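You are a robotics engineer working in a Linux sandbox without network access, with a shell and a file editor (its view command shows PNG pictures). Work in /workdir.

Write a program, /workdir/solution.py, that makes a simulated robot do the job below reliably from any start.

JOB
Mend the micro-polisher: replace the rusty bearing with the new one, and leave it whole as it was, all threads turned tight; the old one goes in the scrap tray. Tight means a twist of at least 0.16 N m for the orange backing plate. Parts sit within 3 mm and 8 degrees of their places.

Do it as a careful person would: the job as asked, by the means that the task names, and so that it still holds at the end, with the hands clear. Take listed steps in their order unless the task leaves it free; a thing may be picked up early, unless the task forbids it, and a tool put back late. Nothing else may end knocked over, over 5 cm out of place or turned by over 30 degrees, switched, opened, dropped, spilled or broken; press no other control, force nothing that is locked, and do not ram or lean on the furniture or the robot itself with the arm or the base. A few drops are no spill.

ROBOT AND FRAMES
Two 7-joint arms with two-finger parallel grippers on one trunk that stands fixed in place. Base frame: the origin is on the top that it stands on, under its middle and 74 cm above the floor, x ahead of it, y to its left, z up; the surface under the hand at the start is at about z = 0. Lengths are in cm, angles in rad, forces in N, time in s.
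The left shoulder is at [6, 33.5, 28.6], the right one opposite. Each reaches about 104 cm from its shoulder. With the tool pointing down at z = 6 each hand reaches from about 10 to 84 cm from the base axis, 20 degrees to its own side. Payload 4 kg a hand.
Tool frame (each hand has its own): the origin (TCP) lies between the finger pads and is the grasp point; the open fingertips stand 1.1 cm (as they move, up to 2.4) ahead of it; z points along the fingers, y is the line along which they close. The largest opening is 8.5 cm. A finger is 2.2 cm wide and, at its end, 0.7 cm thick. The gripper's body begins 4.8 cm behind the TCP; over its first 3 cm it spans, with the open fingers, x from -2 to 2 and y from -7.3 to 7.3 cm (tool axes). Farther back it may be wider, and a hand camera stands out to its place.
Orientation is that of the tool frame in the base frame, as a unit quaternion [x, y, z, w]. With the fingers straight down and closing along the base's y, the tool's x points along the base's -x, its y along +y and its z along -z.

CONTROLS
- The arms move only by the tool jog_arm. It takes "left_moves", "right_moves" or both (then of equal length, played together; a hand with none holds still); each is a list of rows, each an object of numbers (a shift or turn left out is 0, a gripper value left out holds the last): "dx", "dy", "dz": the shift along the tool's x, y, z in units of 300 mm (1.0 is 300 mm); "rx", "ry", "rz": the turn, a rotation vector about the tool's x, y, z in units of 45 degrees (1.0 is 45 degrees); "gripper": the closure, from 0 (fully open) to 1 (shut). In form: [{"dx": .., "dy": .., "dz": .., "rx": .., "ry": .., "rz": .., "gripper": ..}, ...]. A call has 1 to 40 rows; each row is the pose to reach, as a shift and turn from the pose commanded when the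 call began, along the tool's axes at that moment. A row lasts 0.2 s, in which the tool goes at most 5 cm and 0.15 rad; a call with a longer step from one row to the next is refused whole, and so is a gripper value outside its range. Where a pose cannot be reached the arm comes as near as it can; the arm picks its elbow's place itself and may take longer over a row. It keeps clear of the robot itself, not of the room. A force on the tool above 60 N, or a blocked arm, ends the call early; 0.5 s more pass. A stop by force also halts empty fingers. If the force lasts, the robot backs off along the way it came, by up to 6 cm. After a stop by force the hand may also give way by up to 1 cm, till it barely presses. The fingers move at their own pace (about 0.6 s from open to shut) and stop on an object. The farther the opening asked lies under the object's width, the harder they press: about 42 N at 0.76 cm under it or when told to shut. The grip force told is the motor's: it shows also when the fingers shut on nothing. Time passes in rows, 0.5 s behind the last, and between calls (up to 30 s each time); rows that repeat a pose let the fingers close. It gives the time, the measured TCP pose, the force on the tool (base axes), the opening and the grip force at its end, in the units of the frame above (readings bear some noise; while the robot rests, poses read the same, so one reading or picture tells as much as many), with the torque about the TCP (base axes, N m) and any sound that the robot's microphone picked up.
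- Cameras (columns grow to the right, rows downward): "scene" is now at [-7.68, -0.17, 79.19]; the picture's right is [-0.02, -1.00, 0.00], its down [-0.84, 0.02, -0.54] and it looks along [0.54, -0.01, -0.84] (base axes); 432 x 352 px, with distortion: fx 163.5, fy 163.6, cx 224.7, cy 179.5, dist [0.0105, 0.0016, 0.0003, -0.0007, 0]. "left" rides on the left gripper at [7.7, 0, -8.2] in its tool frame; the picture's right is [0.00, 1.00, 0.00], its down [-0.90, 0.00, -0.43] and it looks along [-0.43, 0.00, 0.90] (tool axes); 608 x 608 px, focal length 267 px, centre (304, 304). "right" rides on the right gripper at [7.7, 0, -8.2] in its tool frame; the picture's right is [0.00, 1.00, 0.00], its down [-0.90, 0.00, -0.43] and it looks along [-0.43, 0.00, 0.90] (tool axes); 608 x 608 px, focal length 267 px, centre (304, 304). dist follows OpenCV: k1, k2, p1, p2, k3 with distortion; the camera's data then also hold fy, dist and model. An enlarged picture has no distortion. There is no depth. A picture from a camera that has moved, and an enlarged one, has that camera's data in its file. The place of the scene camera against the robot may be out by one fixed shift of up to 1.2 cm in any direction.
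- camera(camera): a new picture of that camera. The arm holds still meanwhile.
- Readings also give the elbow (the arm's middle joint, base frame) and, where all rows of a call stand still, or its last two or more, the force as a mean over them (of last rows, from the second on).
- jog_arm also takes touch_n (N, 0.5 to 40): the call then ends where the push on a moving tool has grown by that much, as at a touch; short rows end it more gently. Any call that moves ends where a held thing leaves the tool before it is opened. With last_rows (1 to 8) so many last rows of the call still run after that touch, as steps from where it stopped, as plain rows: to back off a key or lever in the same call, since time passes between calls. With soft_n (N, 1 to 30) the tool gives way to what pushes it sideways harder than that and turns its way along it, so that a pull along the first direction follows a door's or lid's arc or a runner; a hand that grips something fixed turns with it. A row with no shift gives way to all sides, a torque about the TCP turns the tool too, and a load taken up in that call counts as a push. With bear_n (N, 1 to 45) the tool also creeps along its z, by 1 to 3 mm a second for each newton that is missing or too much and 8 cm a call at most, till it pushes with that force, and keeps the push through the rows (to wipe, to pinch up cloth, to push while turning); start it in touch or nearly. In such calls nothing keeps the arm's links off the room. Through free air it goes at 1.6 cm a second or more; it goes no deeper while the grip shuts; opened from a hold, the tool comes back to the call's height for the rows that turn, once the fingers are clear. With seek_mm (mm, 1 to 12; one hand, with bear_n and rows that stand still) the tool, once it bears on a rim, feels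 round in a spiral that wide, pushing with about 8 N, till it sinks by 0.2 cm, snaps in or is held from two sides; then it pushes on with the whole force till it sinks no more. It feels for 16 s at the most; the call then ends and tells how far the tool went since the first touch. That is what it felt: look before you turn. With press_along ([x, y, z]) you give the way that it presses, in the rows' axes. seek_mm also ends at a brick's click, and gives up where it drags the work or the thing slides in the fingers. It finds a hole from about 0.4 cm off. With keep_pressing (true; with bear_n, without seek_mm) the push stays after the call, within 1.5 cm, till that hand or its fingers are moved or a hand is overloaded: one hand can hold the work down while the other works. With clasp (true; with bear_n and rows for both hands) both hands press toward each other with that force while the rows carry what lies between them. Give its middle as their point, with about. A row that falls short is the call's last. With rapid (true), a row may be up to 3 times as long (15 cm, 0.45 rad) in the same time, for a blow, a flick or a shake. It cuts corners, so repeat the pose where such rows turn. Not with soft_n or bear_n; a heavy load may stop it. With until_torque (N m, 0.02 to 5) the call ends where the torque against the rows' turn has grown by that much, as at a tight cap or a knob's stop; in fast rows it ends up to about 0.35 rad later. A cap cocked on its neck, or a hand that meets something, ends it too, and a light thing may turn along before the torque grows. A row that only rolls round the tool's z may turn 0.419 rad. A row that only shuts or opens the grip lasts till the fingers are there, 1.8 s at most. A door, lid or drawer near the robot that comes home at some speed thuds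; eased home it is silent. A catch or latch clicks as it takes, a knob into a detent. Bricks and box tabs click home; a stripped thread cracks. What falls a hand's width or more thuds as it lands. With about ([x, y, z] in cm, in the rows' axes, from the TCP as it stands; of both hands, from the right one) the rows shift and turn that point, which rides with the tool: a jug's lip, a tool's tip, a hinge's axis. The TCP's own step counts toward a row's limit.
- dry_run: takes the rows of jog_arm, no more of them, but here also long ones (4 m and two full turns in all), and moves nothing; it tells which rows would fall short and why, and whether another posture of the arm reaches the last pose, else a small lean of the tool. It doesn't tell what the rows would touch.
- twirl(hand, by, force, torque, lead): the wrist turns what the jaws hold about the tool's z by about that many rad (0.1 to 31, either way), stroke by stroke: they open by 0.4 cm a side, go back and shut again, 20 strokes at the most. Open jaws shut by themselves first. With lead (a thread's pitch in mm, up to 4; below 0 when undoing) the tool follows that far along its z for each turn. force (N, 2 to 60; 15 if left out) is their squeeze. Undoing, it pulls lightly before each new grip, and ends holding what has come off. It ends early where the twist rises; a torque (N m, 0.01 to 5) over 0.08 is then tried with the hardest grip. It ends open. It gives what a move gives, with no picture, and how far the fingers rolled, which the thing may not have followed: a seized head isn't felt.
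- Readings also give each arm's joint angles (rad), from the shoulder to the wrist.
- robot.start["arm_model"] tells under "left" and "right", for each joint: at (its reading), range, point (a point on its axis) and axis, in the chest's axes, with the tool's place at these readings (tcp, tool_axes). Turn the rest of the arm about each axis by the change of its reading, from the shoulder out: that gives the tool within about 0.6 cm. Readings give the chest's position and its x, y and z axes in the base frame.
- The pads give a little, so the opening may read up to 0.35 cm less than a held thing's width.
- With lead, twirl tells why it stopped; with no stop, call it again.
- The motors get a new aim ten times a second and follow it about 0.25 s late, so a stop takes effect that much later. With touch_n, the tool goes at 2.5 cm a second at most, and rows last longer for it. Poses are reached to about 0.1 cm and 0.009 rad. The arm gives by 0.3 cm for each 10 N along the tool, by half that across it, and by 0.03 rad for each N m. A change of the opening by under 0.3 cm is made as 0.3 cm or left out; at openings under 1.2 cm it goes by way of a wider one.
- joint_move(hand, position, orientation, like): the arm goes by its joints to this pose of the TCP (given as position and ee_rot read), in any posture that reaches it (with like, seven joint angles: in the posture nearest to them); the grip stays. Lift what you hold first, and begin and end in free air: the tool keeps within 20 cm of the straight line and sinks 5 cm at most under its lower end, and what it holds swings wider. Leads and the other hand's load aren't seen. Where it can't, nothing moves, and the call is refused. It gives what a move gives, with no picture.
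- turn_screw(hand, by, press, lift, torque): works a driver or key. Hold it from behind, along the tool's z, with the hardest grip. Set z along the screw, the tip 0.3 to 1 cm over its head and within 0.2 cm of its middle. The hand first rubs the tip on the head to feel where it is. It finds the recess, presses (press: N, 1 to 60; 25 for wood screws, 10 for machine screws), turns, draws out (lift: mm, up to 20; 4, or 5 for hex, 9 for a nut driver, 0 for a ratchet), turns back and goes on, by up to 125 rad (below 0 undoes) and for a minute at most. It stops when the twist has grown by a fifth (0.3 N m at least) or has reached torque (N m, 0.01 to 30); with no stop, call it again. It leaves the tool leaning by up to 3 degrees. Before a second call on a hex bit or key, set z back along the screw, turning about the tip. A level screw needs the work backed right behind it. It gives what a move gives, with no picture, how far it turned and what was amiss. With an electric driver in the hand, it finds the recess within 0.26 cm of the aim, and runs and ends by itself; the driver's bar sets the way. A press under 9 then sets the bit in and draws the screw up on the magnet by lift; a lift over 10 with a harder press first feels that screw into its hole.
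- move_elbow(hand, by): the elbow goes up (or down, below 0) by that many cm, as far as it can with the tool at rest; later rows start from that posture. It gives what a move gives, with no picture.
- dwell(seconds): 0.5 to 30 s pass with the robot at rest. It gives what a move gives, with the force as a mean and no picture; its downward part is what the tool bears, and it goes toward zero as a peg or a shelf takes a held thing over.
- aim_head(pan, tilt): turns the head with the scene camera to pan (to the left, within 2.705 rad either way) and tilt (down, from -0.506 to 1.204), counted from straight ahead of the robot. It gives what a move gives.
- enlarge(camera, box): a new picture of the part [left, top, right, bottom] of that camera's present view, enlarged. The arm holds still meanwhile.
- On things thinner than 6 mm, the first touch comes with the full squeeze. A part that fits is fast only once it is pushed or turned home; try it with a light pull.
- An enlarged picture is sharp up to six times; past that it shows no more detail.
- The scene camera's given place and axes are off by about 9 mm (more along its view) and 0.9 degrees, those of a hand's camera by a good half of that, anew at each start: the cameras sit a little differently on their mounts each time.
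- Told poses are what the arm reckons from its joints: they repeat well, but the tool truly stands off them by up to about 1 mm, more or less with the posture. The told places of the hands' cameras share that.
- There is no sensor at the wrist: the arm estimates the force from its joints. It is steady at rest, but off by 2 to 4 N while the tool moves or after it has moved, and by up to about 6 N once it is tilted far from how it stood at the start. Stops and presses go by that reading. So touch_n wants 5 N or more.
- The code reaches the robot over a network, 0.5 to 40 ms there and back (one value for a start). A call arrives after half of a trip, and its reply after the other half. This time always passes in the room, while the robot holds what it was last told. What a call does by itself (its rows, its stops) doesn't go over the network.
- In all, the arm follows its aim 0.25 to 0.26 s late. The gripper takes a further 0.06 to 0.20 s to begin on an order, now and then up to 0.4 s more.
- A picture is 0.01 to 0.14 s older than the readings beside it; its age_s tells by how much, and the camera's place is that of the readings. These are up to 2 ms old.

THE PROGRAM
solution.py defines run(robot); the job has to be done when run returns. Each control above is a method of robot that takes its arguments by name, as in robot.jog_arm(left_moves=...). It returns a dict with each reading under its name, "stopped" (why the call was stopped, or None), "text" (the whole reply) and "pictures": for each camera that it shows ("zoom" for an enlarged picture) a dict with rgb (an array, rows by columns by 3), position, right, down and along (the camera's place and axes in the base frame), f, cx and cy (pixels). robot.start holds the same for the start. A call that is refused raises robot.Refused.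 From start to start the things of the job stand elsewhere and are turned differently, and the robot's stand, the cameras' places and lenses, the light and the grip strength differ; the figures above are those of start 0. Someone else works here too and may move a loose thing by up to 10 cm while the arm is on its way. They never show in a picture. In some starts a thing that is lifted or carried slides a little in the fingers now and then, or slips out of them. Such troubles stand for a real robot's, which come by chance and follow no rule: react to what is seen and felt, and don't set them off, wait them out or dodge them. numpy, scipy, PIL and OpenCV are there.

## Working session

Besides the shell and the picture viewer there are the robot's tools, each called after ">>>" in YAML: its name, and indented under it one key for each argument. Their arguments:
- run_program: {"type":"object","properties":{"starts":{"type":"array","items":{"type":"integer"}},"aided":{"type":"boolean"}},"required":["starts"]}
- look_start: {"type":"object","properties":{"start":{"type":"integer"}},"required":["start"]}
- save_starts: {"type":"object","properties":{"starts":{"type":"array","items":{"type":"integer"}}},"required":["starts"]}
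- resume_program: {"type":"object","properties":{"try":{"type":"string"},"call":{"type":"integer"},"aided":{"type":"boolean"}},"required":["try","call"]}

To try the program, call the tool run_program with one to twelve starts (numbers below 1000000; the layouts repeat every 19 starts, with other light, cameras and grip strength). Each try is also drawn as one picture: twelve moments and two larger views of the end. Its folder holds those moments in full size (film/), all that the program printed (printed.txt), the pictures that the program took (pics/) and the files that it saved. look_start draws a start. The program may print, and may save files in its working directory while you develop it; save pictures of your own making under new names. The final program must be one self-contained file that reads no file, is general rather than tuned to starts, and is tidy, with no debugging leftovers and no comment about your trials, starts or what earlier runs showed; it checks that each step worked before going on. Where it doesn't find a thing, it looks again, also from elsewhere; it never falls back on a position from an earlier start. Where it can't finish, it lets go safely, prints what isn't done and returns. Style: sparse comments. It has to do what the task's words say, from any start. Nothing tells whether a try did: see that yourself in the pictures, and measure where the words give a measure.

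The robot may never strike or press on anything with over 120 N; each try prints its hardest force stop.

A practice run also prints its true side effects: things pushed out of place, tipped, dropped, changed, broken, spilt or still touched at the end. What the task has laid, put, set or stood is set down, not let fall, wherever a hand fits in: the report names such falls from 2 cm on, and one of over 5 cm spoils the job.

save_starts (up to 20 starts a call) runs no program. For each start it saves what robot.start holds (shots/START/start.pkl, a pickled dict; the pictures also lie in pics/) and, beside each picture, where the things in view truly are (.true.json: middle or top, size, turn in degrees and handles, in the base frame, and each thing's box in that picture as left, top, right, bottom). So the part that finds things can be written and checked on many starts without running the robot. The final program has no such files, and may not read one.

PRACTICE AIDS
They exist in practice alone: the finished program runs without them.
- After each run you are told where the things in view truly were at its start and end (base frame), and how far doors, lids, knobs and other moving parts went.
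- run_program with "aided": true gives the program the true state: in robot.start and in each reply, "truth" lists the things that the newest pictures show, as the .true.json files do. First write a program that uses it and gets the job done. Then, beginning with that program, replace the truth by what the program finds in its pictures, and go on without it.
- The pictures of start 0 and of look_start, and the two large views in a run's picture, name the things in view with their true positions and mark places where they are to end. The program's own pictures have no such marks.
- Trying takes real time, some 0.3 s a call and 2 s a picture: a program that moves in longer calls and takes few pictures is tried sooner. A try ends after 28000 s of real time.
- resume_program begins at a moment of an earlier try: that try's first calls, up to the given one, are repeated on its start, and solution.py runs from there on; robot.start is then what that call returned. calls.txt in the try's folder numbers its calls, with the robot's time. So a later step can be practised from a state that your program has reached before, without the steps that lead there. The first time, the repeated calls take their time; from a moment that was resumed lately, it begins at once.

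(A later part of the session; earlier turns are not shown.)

View /workdir/tmp/m0.png

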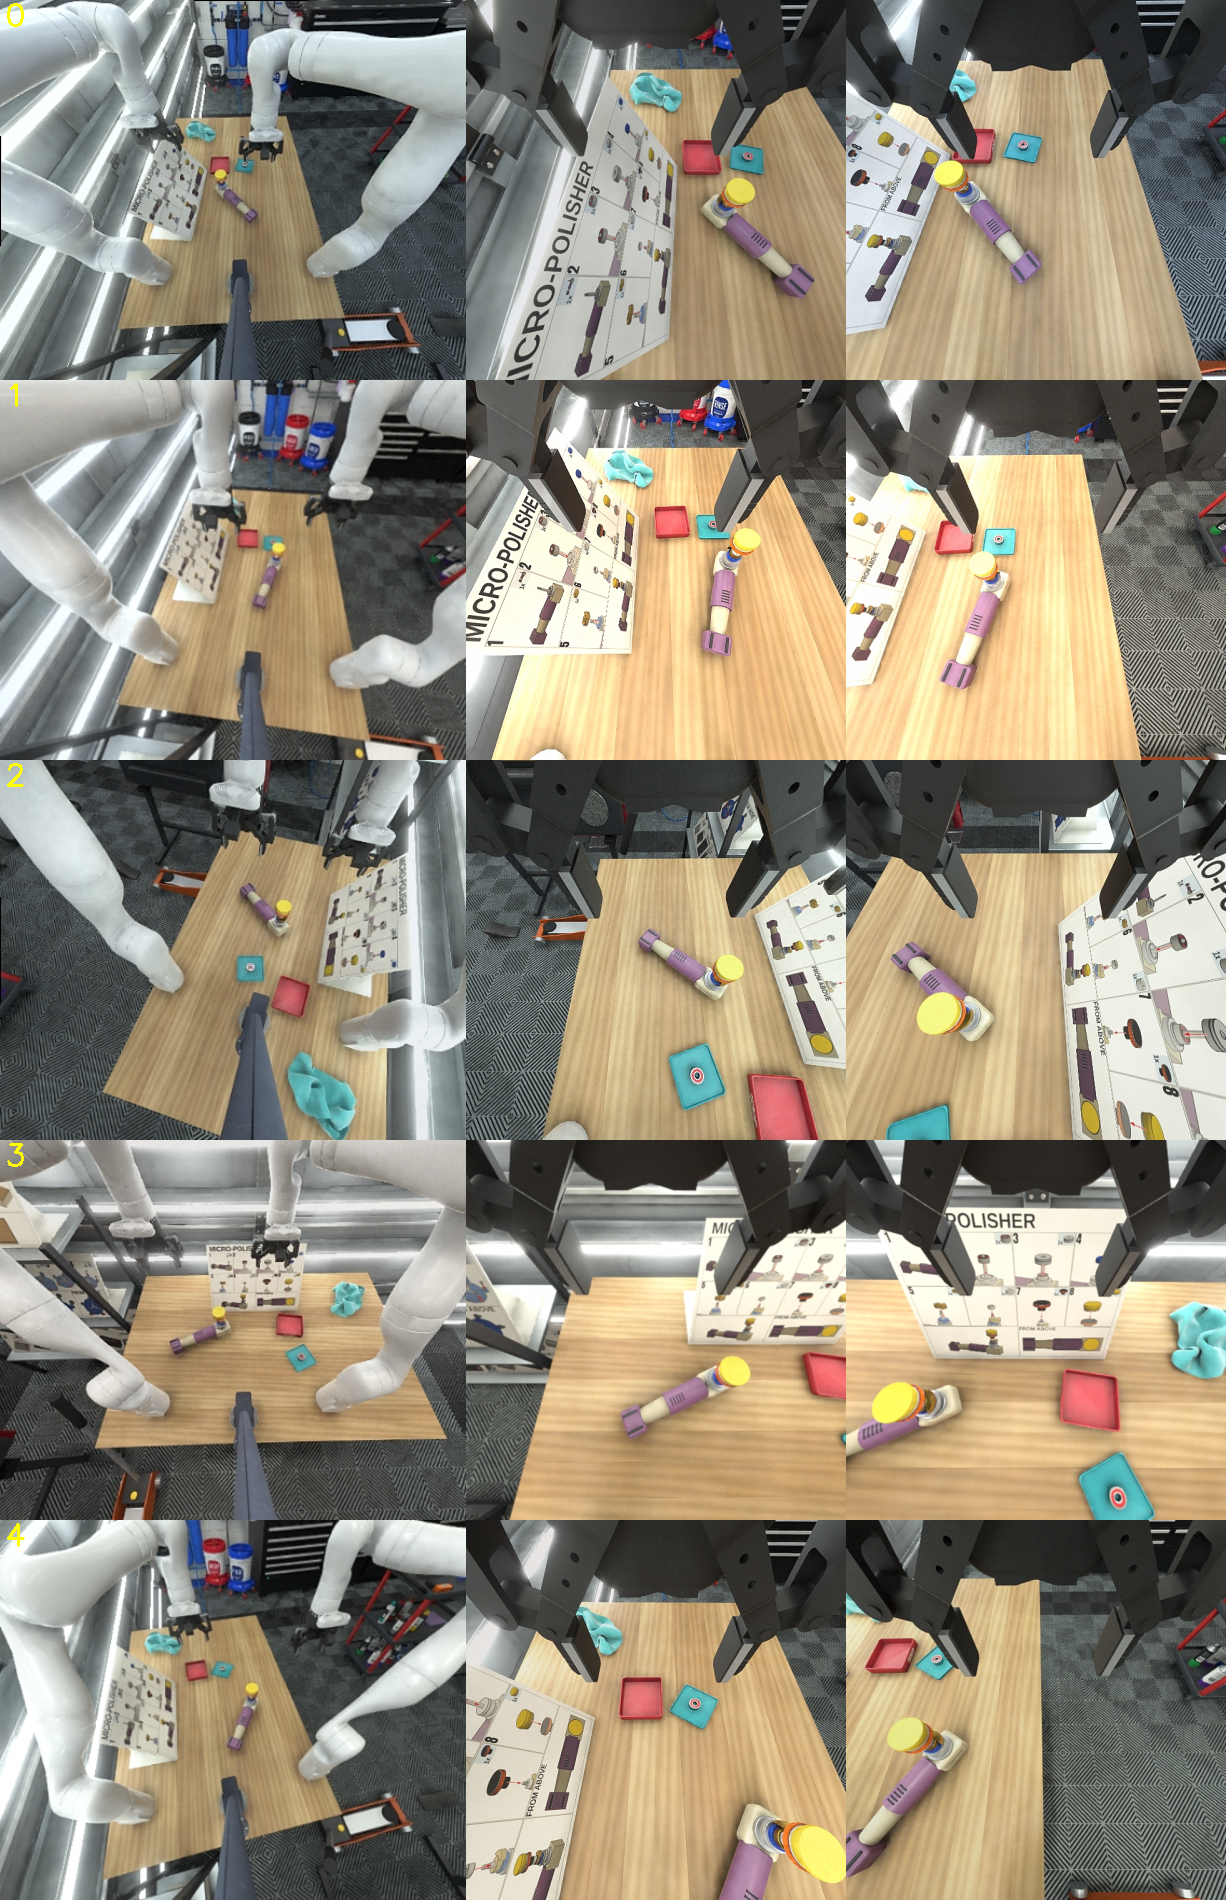

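View /workdir/tmp/m2.png

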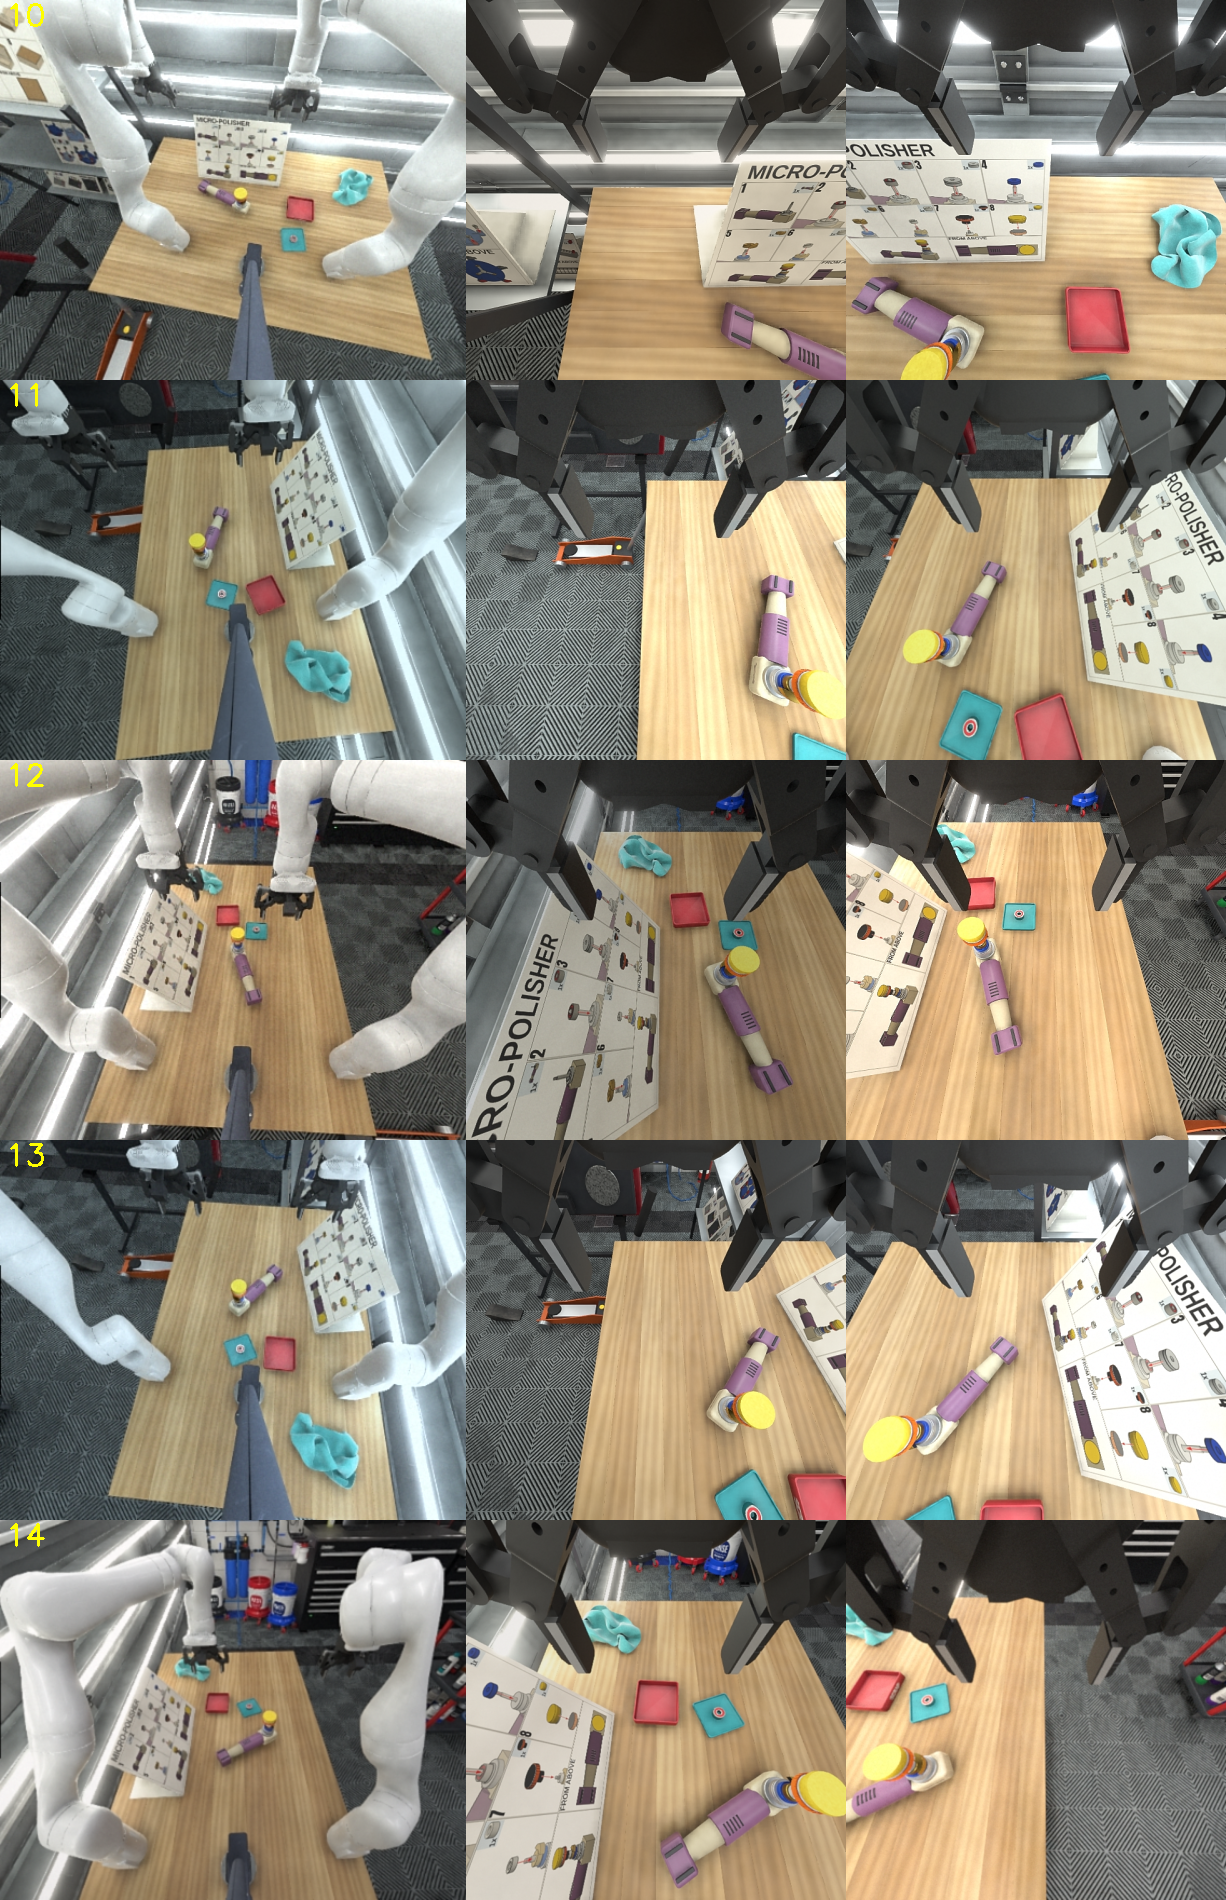

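```bash
cd /workdir; cat > lib0.py <<'E'
import numpy as np, cv2
from scipy.spatial.transform import Rotation as Rot

def down(yaw=0.0, pitch=0.0):
    """tool down; yaw 0: tool x = -base x. pitch>0: fingers lean forward"""
    return Rot.from_euler('z', yaw) * Rot.from_euler('y', -pitch) * Rot.from_quat([0, 1, 0, 0])

class Arm:
    def __init__(s, robot, hand, r=None):
        s.robot, s.hand = robot, hand
        s.take(r or robot.start)
    def take(s, r):
        s.r = r
        s.p = np.array(r[s.hand + '_position'], float)
        s.R = Rot.from_quat(r[s.hand + '_ee_rot'])
        return r
    def rows(s, p, R, step=4.0, turn=0.14, grip=None):
        d = s.R.inv().apply(np.array(p, float) - s.p)
        w = (s.R.inv() * R).as_rotvec()
        n = int(max(1, np.ceil(np.linalg.norm(d) / step), np.ceil(np.linalg.norm(w) / turn)))
        out = []
        for i in range(1, n + 1):
            a, b = d * i / n / 30, w * i / n / (np.pi / 4)
            row = dict(dx=a[0], dy=a[1], dz=a[2], rx=b[0], ry=b[1], rz=b[2])
            if grip is not None: row['gripper'] = grip
            out.append({k: float(v) for k, v in row.items()})
        return out
    def go(s, p, R=None, step=4.0, turn=0.14, grip=None, hold=0, **kw):
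        R = s.R if R is None else R
        rows = s.rows(p, R, step, turn, grip)
        rows += [rows[-1]] * hold
        r = s.take(s.robot.jog_arm(**{s.hand + '_moves': rows}, **kw))
        print(s.hand, 'go', np.round(p, 2), '->', s.p, 'dang %.3f' % (s.R.inv() * R).magnitude(), r['stopped'], 'F', r[s.hand + '_contact_force'], 'T', r[s.hand + '_ft_torque'], 'op', r[s.hand + '_opening'], r[s.hand + '_grip_force'], 't', r['time'])
        return r
    def grip(s, opening, n=4):
        r = s.take(s.robot.jog_arm(**{s.hand + '_moves': [dict(gripper=float(1 - opening / 8.5))] * n}))
        print(s.hand, 'grip', opening, '->', r[s.hand + '_opening'], r[s.hand + '_grip_force'], s.p, 'F', r[s.hand + '_contact_force'], 'T', r[s.hand + '_ft_torque'], r['stopped'])
        return r

def proj(c, P):
    d = np.array(P, float) - c['position']
    z = d @ c['along']
    return np.stack([c['cx'] + c['f'] * (d @ c['right']) / z, c['cy'] + c['f'] * (d @ c['down']) / z], -1)

def zoom(robot, cam, P, half):
    c = robot.camera(camera=cam)['pictures'][cam]
    u, v = proj(c, P)
    return robot.enlarge(camera=cam, box=[int(u - half), int(v - half), int(u + half), int(v + half)])
E
cat > mk.sh <<'E'
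#!/bin/bash
cat /workdir/lib0.py "$1" > /workdir/solution.py
E
chmod +x mk.sh
cat > tmp/e1.py <<'E'

def run(robot):
    T = {t['name']: t for t in robot.start['truth']}
    print(robot.start['truth'])
    R = Arm(robot, 'right'); L = Arm(robot, 'left')
    r = L.go([35, 35, 38])
    print(r['text']); print(r.keys(), r['pictures'].keys())
    R.take(r)
    r = R.go([34, 0.7, 25], down(0, 0.6))
    r = robot.camera(camera='right')
    print(r['text'])
    c = r['pictures']['right']
    for y in (14, 1, -12):
        for (x, z) in ((58, 19), (52, 9)):
            u, v = proj(c, [x, y, z])
            r = robot.enlarge(camera='right', box=[int(u - 85), int(v - 85), int(u + 85), int(v + 85)])
    print(r['text'], {k: (v if k != 'rgb' else v.shape) for k, v in r['pictures']['zoom'].items()})
    P = np.array(T['yellow foam pad']['centre'])
    R.go(P + [-12, -8, 5], down(0.6, 0.8))
    zoom(robot, 'right', P - [0, 0, 5], 100)
    R.go(P + [-13, -9, -8], down(0.6, 1.15))
    zoom(robot, 'right', P - [0, 0, 5], 100)
E
./mk.sh tmp/e1.py
```

```text
(no output)
```

>>> run_program:
  starts: [16]
  aided: true

```text
start 16: the program ran to its end; ended at 7 s after 15 calls; force stops 0; side effects: none; picture: runs/002_start16/film.png
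truly, at the start (base frame, cm): micro-polisher middle [33.9, 14.3, 5.8], turned -67.0 degrees; new bearing middle [21.2, -18.4, 1.1], turned -103.0 degrees; bearing cover middle [37.7, 5.3, 6.8], turned -67.0 degrees; blue dust seal middle [37.7, 5.3, 8.0], turned -67.0 degrees; brass counterweight middle [37.9, 4.9, 9.0], turned -67.0 degrees; white spacer middle [37.7, 5.3, 10.0], turned -67.0 degrees; orange backing plate middle [37.7, 5.3, 11.9], turned -67.0 degrees; yellow foam pad middle [37.7, 5.3, 14.2], turned -67.0 degrees; scrap tray top [35.0, -23.3, 0.4], turned -94.0 degrees; polisher leaflet middle [56.2, 0.7, 13.3], turned -90.0 degrees; scrap tray middle [35.0, -23.3, 1.2], turned -94.0 degrees; teal parts tray middle [21.2, -18.4, 0.6], turned -103.0 degrees; garage door section middle [82.6, -6.1, 42.7], turned to -0.0 degrees (shut 0.0, open 95.0)
truly, at the end (base frame, cm): micro-polisher middle [33.9, 14.3, 5.8], turned -67.0 degrees; new bearing middle [21.2, -18.4, 1.1], turned -103.0 degrees; bearing cover middle [37.7, 5.3, 6.8], turned -67.0 degrees; blue dust seal middle [37.7, 5.3, 8.0], turned -67.0 degrees; brass counterweight middle [37.9, 4.9, 9.0], turned -67.0 degrees; white spacer middle [37.7, 5.3, 10.0], turned -67.0 degrees; orange backing plate middle [37.7, 5.3, 11.9], turned -67.0 degrees; yellow foam pad middle [37.7, 5.3, 14.2], turned -67.0 degrees; teal parts tray middle [21.2, -18.4, 0.6], turned -103.0 degrees; scrap tray middle [35.0, -23.3, 1.2], turned -94.0 degrees; polisher leaflet middle [56.2, 0.7, 13.3], turned -90.0 degrees
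truly, parts that move: garage door section turns from 0 (shut) to 95 (open) degrees: -0 at the start, -0 to -0 on the way, -0 at the end
name': 'scrap tray', 'centre': [35.0, -23.3, 1.2], 'size': [12.0, 11.0, 2.4], 'yaw': -94.0, 'tilt': 0, 'foot_top_z': [0.0, 2.4]}, {'name': 'teal parts tray', 'centre': [21.2, -18.4, 0.6], 'size': [10.0, 10.0, 1.2], 'yaw': -103.0, 'tilt': 0, 'foot_top_z': [0.0, 1.2]}, {'name': 'garage door section', 'centre': [82.6, -6.1, 42.7], 'moves': 'turns', 'axis': [0.0, -1.0, 0.0], 'pivot': [82.0, -5.0, 20.5], 'now': -0.0, 'shut_open': [0.0, 95.0]}]
left go [35 35 38] -> [34.97 35.02 37.99] dang 0.002 None F [1.2, -0.6, 0.6] T [0.04, 0.3, -0.01] op 8.52 0.1 t 1.7
time: 1.7
left_position: [34.97, 35.02, 37.99]
left_ee_rot: [0.0, 1.0, 0.001, 0.002]
left_contact_force: [1.2, -0.6, 0.6]
left_ft_torque: [0.04, 0.3, -0.01]
left_opening: 8.52
left_grip_force: 0.1
left_joint angles: [-1.628, 0.229, -1.813, 1.656, 0.223, 1.539, 2.943]
left_elbow: [4.2, 41.81, 69.71]
right_position: [42.29, -17.96, 34.81]
right_ee_rot: [0.0, 1.0, 0.0, -0.001]
right_contact_force: [-0.2, -0.1, 0.0]
right_ft_torque: [0.01, -0.04, -0.01]
right_opening: 8.52
right_grip_force: 0.1
right_joint angles: [-0.283, 0.311, -0.922, 1.485, 0.246, 1.47, 2.499]
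right_elbow: [17.61, -37.2, 68.8]
left joints allow a turn about the tool's z of: [1.047, -6.283]
chest position: [0.02, -0.02, 28.58]
chest axes: [[1.0, 0.0, 0.0], [0.0, 1.0, 0.0], [0.0, 0.0, 1.0]]
head pan, tilt: [-0.021, 1.134]
dict_keys(['stopped', 'text', 'time', 'left_position', 'left_ee_rot', 'left_contact_force', 'left_ft_torque', 'left_opening', 'left_grip_force', 'left_joint angles', 'left_elbow', 'right_position', 'right_ee_rot', 'right_contact_force', 'right_ft_torque', 'right_opening', 'right_grip_force', 'right_joint angles', 'right_elbow', "left joints allow a turn about the tool's z of", 'chest position', 'chest axes', 'head pan, tilt', 'truth', 'pictures']) dict_keys([])
right go [34.   0.7 25. ] -> [33.96  0.73 24.98] dang 0.007 None F [-0.6, 1.2, -1.0] T [0.04, -0.22, 0.01] op 8.52 0.1 t 3.6
taken
3.58 times; it has an f, cx and cy of its own {'position': array([22.96,  0.76, 27.3 ]), 'right': array([3.9e-03, 1.0e+00, 2.0e-04]), 'down': array([ 0.4993, -0.0022,  0.8665]), 'along': array([ 0.8664, -0.0033, -0.4993]), 'f': 955.8, 'cx': 658.1, 'cy': 343.3, 'age_s': 0.035, 'rgb': (608, 608, 3)}
right go [25.7 -2.7 19.2] -> [26.74 -2.39 19.92] dang 0.071 None F [1.4, 0.5, -0.7] T [0.2, -0.01, 0.14] op 8.52 0.0 t 5.4
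right go [24.7 -3.7  6.2] -> [26.76 -2.37 19.81] dang 0.380 None F [0.7, 1.0, -0.9] T [0.14, -0.11, 0.09] op 8.52 0.0 t 6.6
```

```bash
cd /workdir; ls runs/002_start16 runs/002_start16/pics; cat runs/002_start16/calls.txt | cut -c1-200; python3 -c "
import cv2,glob,numpy as np
f=sorted(glob.glob('runs/002_start16/pics/*zoom*.png'))
im=[cv2.imread(x)[::-1,::-1] for x in f]
cv2.imwrite('tmp/leaf.png',np.vstack([np.hstack(im[0:6:2]),np.hstack(im[1:6:2])]))
cv2.imwrite('tmp/pol.png',np.hstack(im[6:8]))
"
```

```text
runs/002_start16:
calls.txt
film
film.png
pics
printed.txt
solution.py

runs/002_start16/pics:
000_left.json
000_left.png
000_right.json
000_right.png
000_scene.json
000_scene.png
003_right.json
003_right.png
004_zoom.json
004_zoom.png
005_zoom.json
005_zoom.png
006_zoom.json
006_zoom.png
007_zoom.json
007_zoom.png
008_zoom.json
008_zoom.png
009_zoom.json
009_zoom.png
012_right.json
012_right.png
013_zoom.json
013_zoom.png
015_right.json
015_right.png
016_zoom.json
016_zoom.png
1 1.7 s jog_arm
2 3.6 s jog_arm
3 3.7 s camera
4 3.7 s enlarge
5 3.7 s enlarge
6 3.7 s enlarge
7 3.8 s enlarge
8 3.8 s enlarge
9 3.8 s enlarge
10 5.4 s jog_arm
11 5.4 s camera
12 5.4 s enlarge
13 6.6 s jog_arm
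14 6.6 s camera
15 6.6 s enlarge
```

View /workdir/tmp/leaf.png

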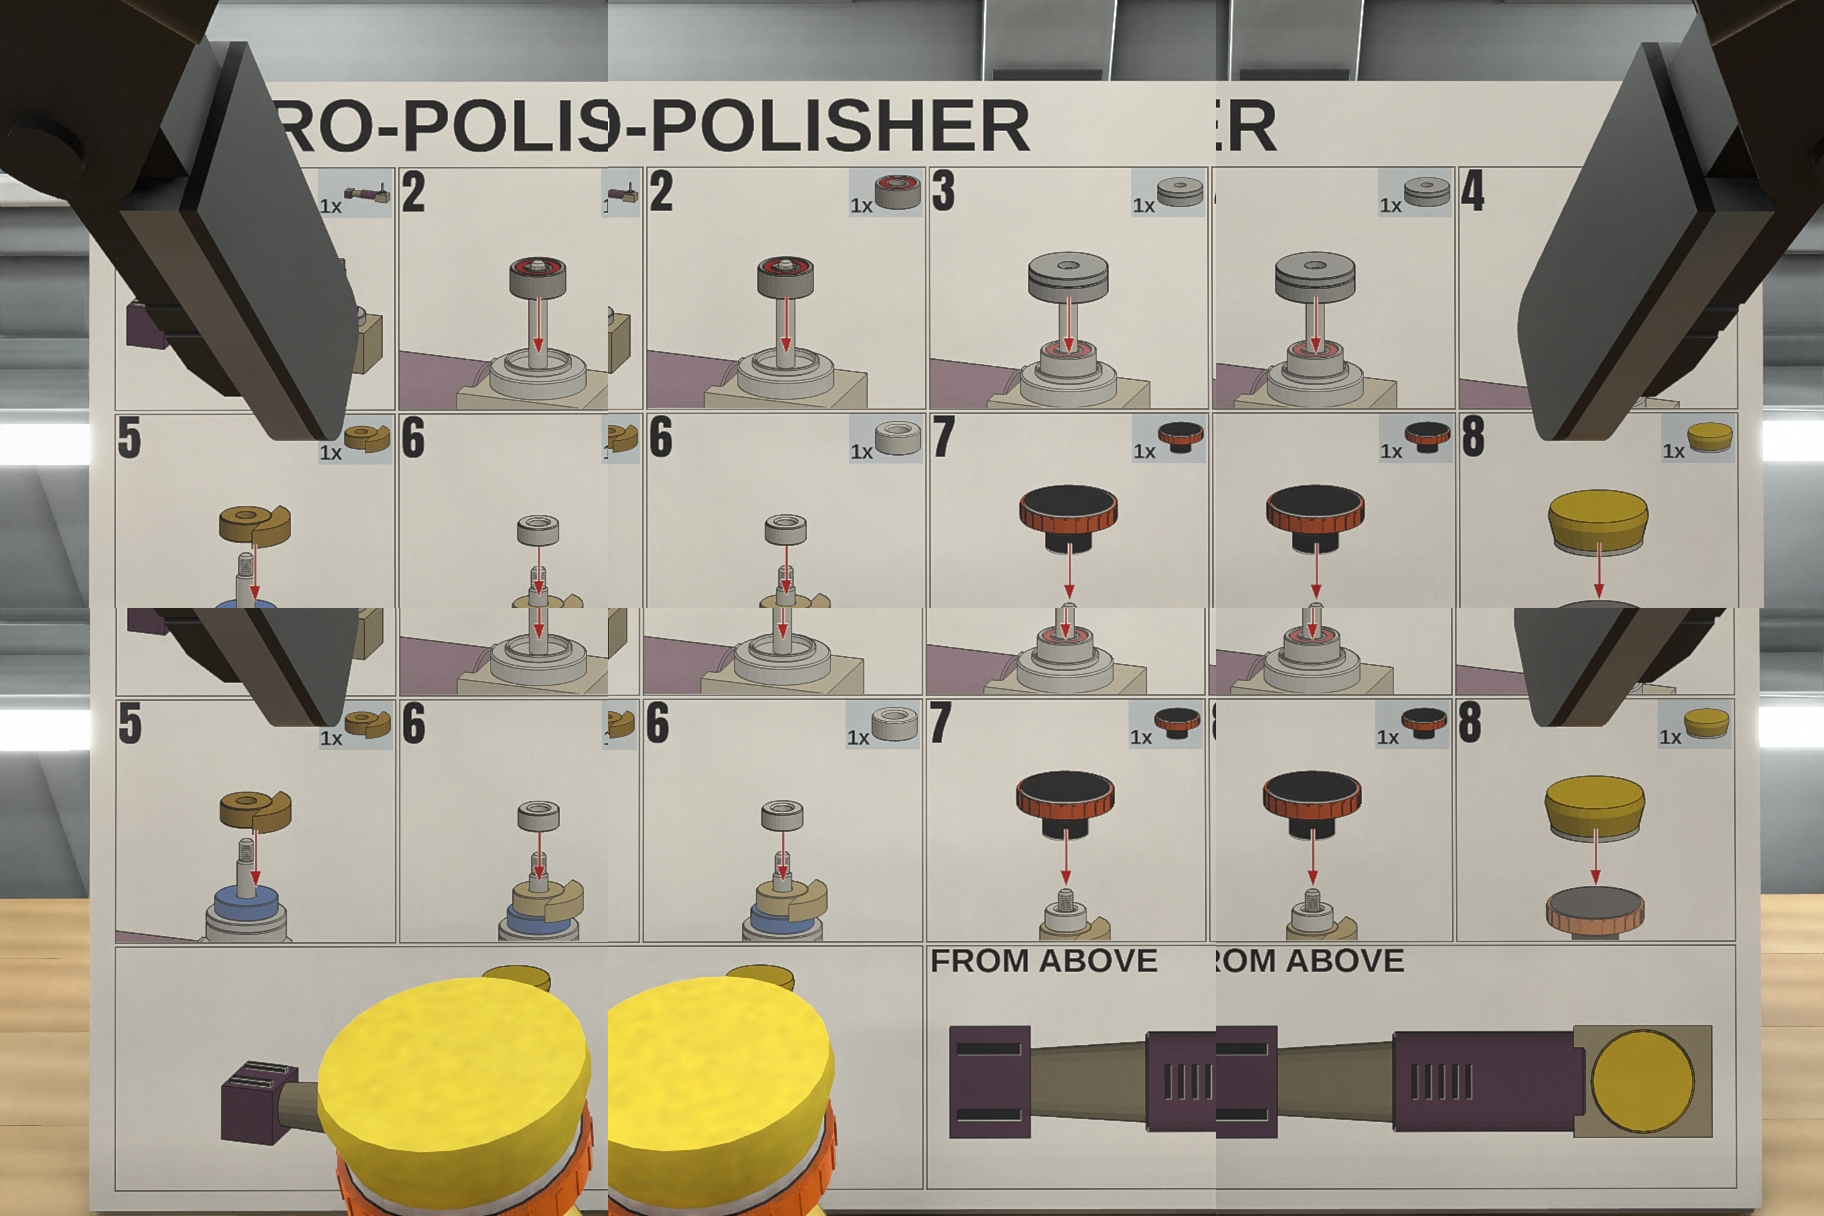

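View /workdir/tmp/pol.png

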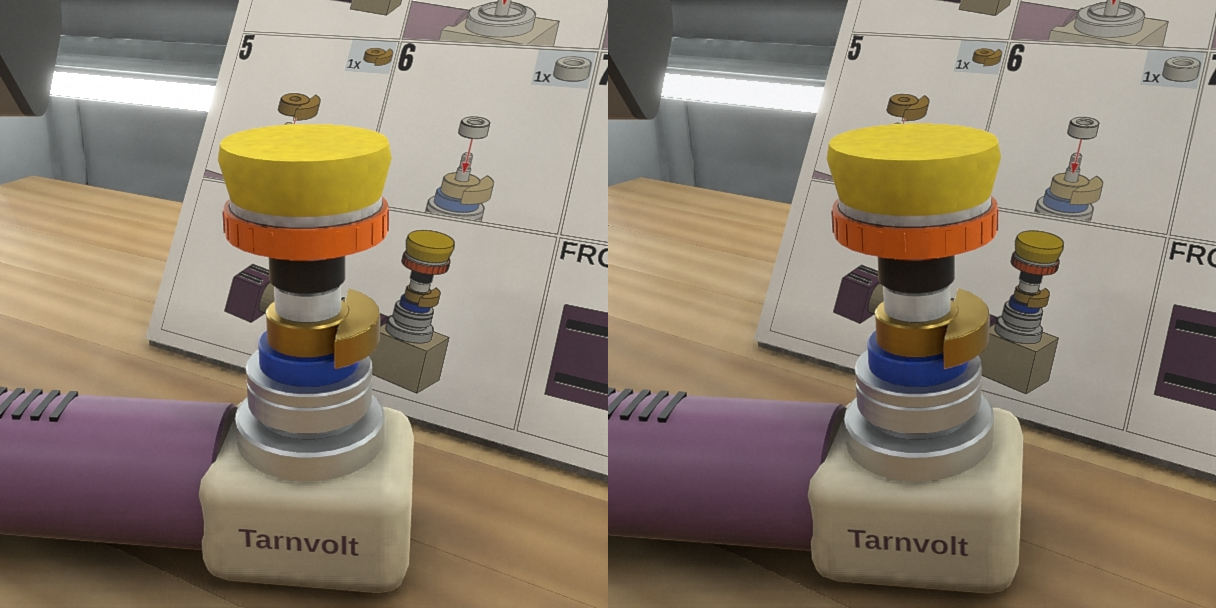

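```bash
cd /workdir; cat >> lib0.py <<'E'

def show(r, *names):
    for t in r.get('truth', []):
        if any(n in t['name'] for n in names):
            print('   TRUE', t['name'], t.get('centre', t.get('top')), 'yaw', t.get('yaw'), 'tilt', t.get('tilt'), t.get('size'))

def extra(r):
    print('   TEXT', [l for l in r['text'].split('\n') if not l.startswith(('left_', 'right_', 'chest', 'head', 'time'))])
E
cat > tmp/e2.py <<'E'

def run(robot):
    T = {t['name']: t for t in robot.start['truth']}
    R = Arm(robot, 'right'); L = Arm(robot, 'left')
    P = np.array(T['yellow foam pad']['centre'])
    R.go([45, -22, 25], down(np.pi / 2))
    print(R.r['right_joint angles'])
    R.go([45, -22, 4], down(np.pi / 2))
    for o in (8.5, 5.2, 4.2, 3.0, 2.2, 0):
        R.grip(o, 6)
        R.go([45, -22, 3.0])
        for z in np.arange(2.6, 0.5, -0.15):
            r = R.go([45, -22, z], hold=2)
            if r['right_contact_force'][2] > 12: break
        R.go([45, -22, 4.0])
    R.grip(8.5)
    R.go([45, -22, 22])
    R.go([P[0], P[1], 22])
    r = zoom(robot, 'right', P, 60)
    R.go([P[0], P[1], 15.8])
    for o in (6, 5.6, 5.3, 5.0, 4.7, 4.4):
        R.grip(o)
    r = zoom(robot, 'right', P, 100)
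    for z in np.arange(15.9, 17.6, 0.2):
        r = R.go([P[0], P[1], z], hold=2); extra(r)
    r = zoom(robot, 'right', P, 150)
    show(r, 'pol', 'pad', 'plate')
E
./mk.sh tmp/e2.py
```

```text
(no output)
```

>>> run_program:
  starts: [1]
  aided: true

```text
start 1: the program ran to its end; ended at 99 s after 87 calls; force stops 0; side effects: none; picture: runs/003_start1/film.png
truly, at the start (base frame, cm): micro-polisher middle [40.4, -4.5, 5.8], turned -16.0 degrees; new bearing middle [65.5, -6.2, 1.1], turned 0.0 degrees; bearing cover middle [49.8, -7.2, 6.8], turned -16.0 degrees; blue dust seal middle [49.8, -7.2, 8.0], turned -16.0 degrees; brass counterweight middle [50.3, -7.3, 9.0], turned -16.0 degrees; white spacer middle [49.8, -7.2, 10.0], turned -16.0 degrees; orange backing plate middle [49.8, -7.2, 11.9], turned -16.0 degrees; yellow foam pad middle [49.8, -7.2, 14.2], turned -16.0 degrees; scrap tray top [66.9, 7.6, 0.4], turned 3.0 degrees; polisher leaflet middle [48.3, 28.1, 13.3], turned 0.0 degrees; teal parts tray middle [65.5, -6.2, 0.6], turned 0.0 degrees
truly, at the end (base frame, cm): micro-polisher middle [40.4, -4.5, 5.8], turned -17.0 degrees; new bearing middle [65.5, -6.2, 1.1], turned 0.0 degrees; bearing cover middle [49.8, -7.3, 6.8], turned -17.0 degrees; blue dust seal middle [49.8, -7.3, 8.0], turned -17.0 degrees; brass counterweight middle [50.2, -7.4, 9.0], turned -17.0 degrees; white spacer middle [49.7, -7.3, 10.0], turned -17.0 degrees; orange backing plate middle [49.8, -7.3, 11.9], turned -16.0 degrees; yellow foam pad middle [49.8, -7.3, 14.2], turned -16.0 degrees; scrap tray top [66.9, 7.6, 0.4], turned 3.0 degrees; teal parts tray middle [65.5, -6.2, 0.6], turned 0.0 degrees; scrap tray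 middle [66.9, 7.6, 1.2], turned 3.0 degrees; polisher leaflet middle [48.3, 28.1, 13.3], turned 0.0 degrees
0.6, 2.5] T [0.06, 0.11, -0.14] None
right go [49.8 -7.2 15.9] -> [49.82 -7.16 15.83] dang 0.002 None F [2.7, 0.5, -0.2] T [0.06, 0.07, -0.1] op 4.45 3.5 t 89.1
   TEXT ["right joints allow a turn about the tool's z of: [6.283, 0.0]"]
right go [49.8 -7.2 16.1] -> [49.8  -7.2  15.84] dang 0.006 None F [3.0, 0.2, -3.0] T [0.09, 0.04, -0.13] op 4.45 3.1 t 90.2
   TEXT ["right joints allow a turn about the tool's z of: [6.283, 0.0]"]
right go [49.8 -7.2 16.3] -> [49.69 -7.18 16.33] dang 0.003 None F [2.5, -1.4, -6.4] T [0.24, 0.14, -0.16] op 4.37 2.2 t 91.3
   TEXT ["right joints allow a turn about the tool's z of: [6.283, 0.0]"]
right go [49.8 -7.2 16.5] -> [49.8  -7.23 16.45] dang 0.000 stopped in row 3 (right hand): the held thing left the tool; the commanded pose is now the measured one F [2.4, -1.8, -3.9] T [0.28, -0.03, -0.13] op 4.4 2.6 t 92.6
   TEXT ["right joints allow a turn about the tool's z of: [6.283, 0.0]", 'stopped in row 3 (right hand): the held thing left the tool; the commanded pose is now the measured one']
right go [49.8 -7.2 16.7] -> [49.69 -7.2  16.6 ] dang 0.000 None F [3.3, -0.7, -5.2] T [0.02, 0.03, -0.14] op 4.45 3.1 t 93.7
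   TEXT ["right joints allow a turn about the tool's z of: [6.283, 0.0]"]
right go [49.8 -7.2 16.9] -> [49.73 -7.25 16.88] dang 0.000 None F [2.5, -1.9, -6.9] T [0.14, -0.06, -0.07] op 4.4 3.9 t 94.8
   TEXT ["right joints allow a turn about the tool's z of: [6.283, 0.0]"]
right go [49.8 -7.2 17.1] -> [49.77 -7.15 17.14] dang 0.006 None F [1.8, -1.6, -6.0] T [0.23, 0.05, -0.14] op 4.37 2.8 t 95.9
   TEXT ["right joints allow a turn about the tool's z of: [6.283, 0.0]"]
right go [49.8 -7.2 17.3] -> [49.7  -7.13 17.45] dang 0.003 None F [0.7, 0.2, 0.4] T [-0.1, 0.01, -0.21] op 4.28 0.1 t 97.2
   TEXT ["right joints allow a turn about the tool's z of: [6.283, 0.0]"]
right go [49.8 -7.2 17.5] -> [49.72 -7.24 17.43] dang 0.002 None F [1.9, -0.4, -0.4] T [0.05, 0.23, -0.24] op 4.28 0.0 t 98.7
   TEXT ['right hand out of reach, approached as far as the arm can: row 1 (row 1: joint 6, 7 at its end (1 is at the shoulder); short by 0.3 cm and 0.0 rad)', "right joints allow a turn about the tool's z of: [6.283, 0.0]"]
   TRUE micro-polisher [40.4, -4.5, 5.8] yaw -17.0 tilt 0 [26.8, 5.8, 11.6]
   TRUE orange backing plate [49.8, -7.3, 11.9] yaw -16.0 tilt 0 [5.2, 5.1, 2.6]
   TRUE yellow foam pad [49.8, -7.3, 14.2] yaw -16.0 tilt 0 [5.4, 5.3, 2.0]
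   TRUE polisher leaflet [48.3, 28.1, 13.3] yaw 0.0 tilt 0 [42.0, 19.3, 26.5]
```

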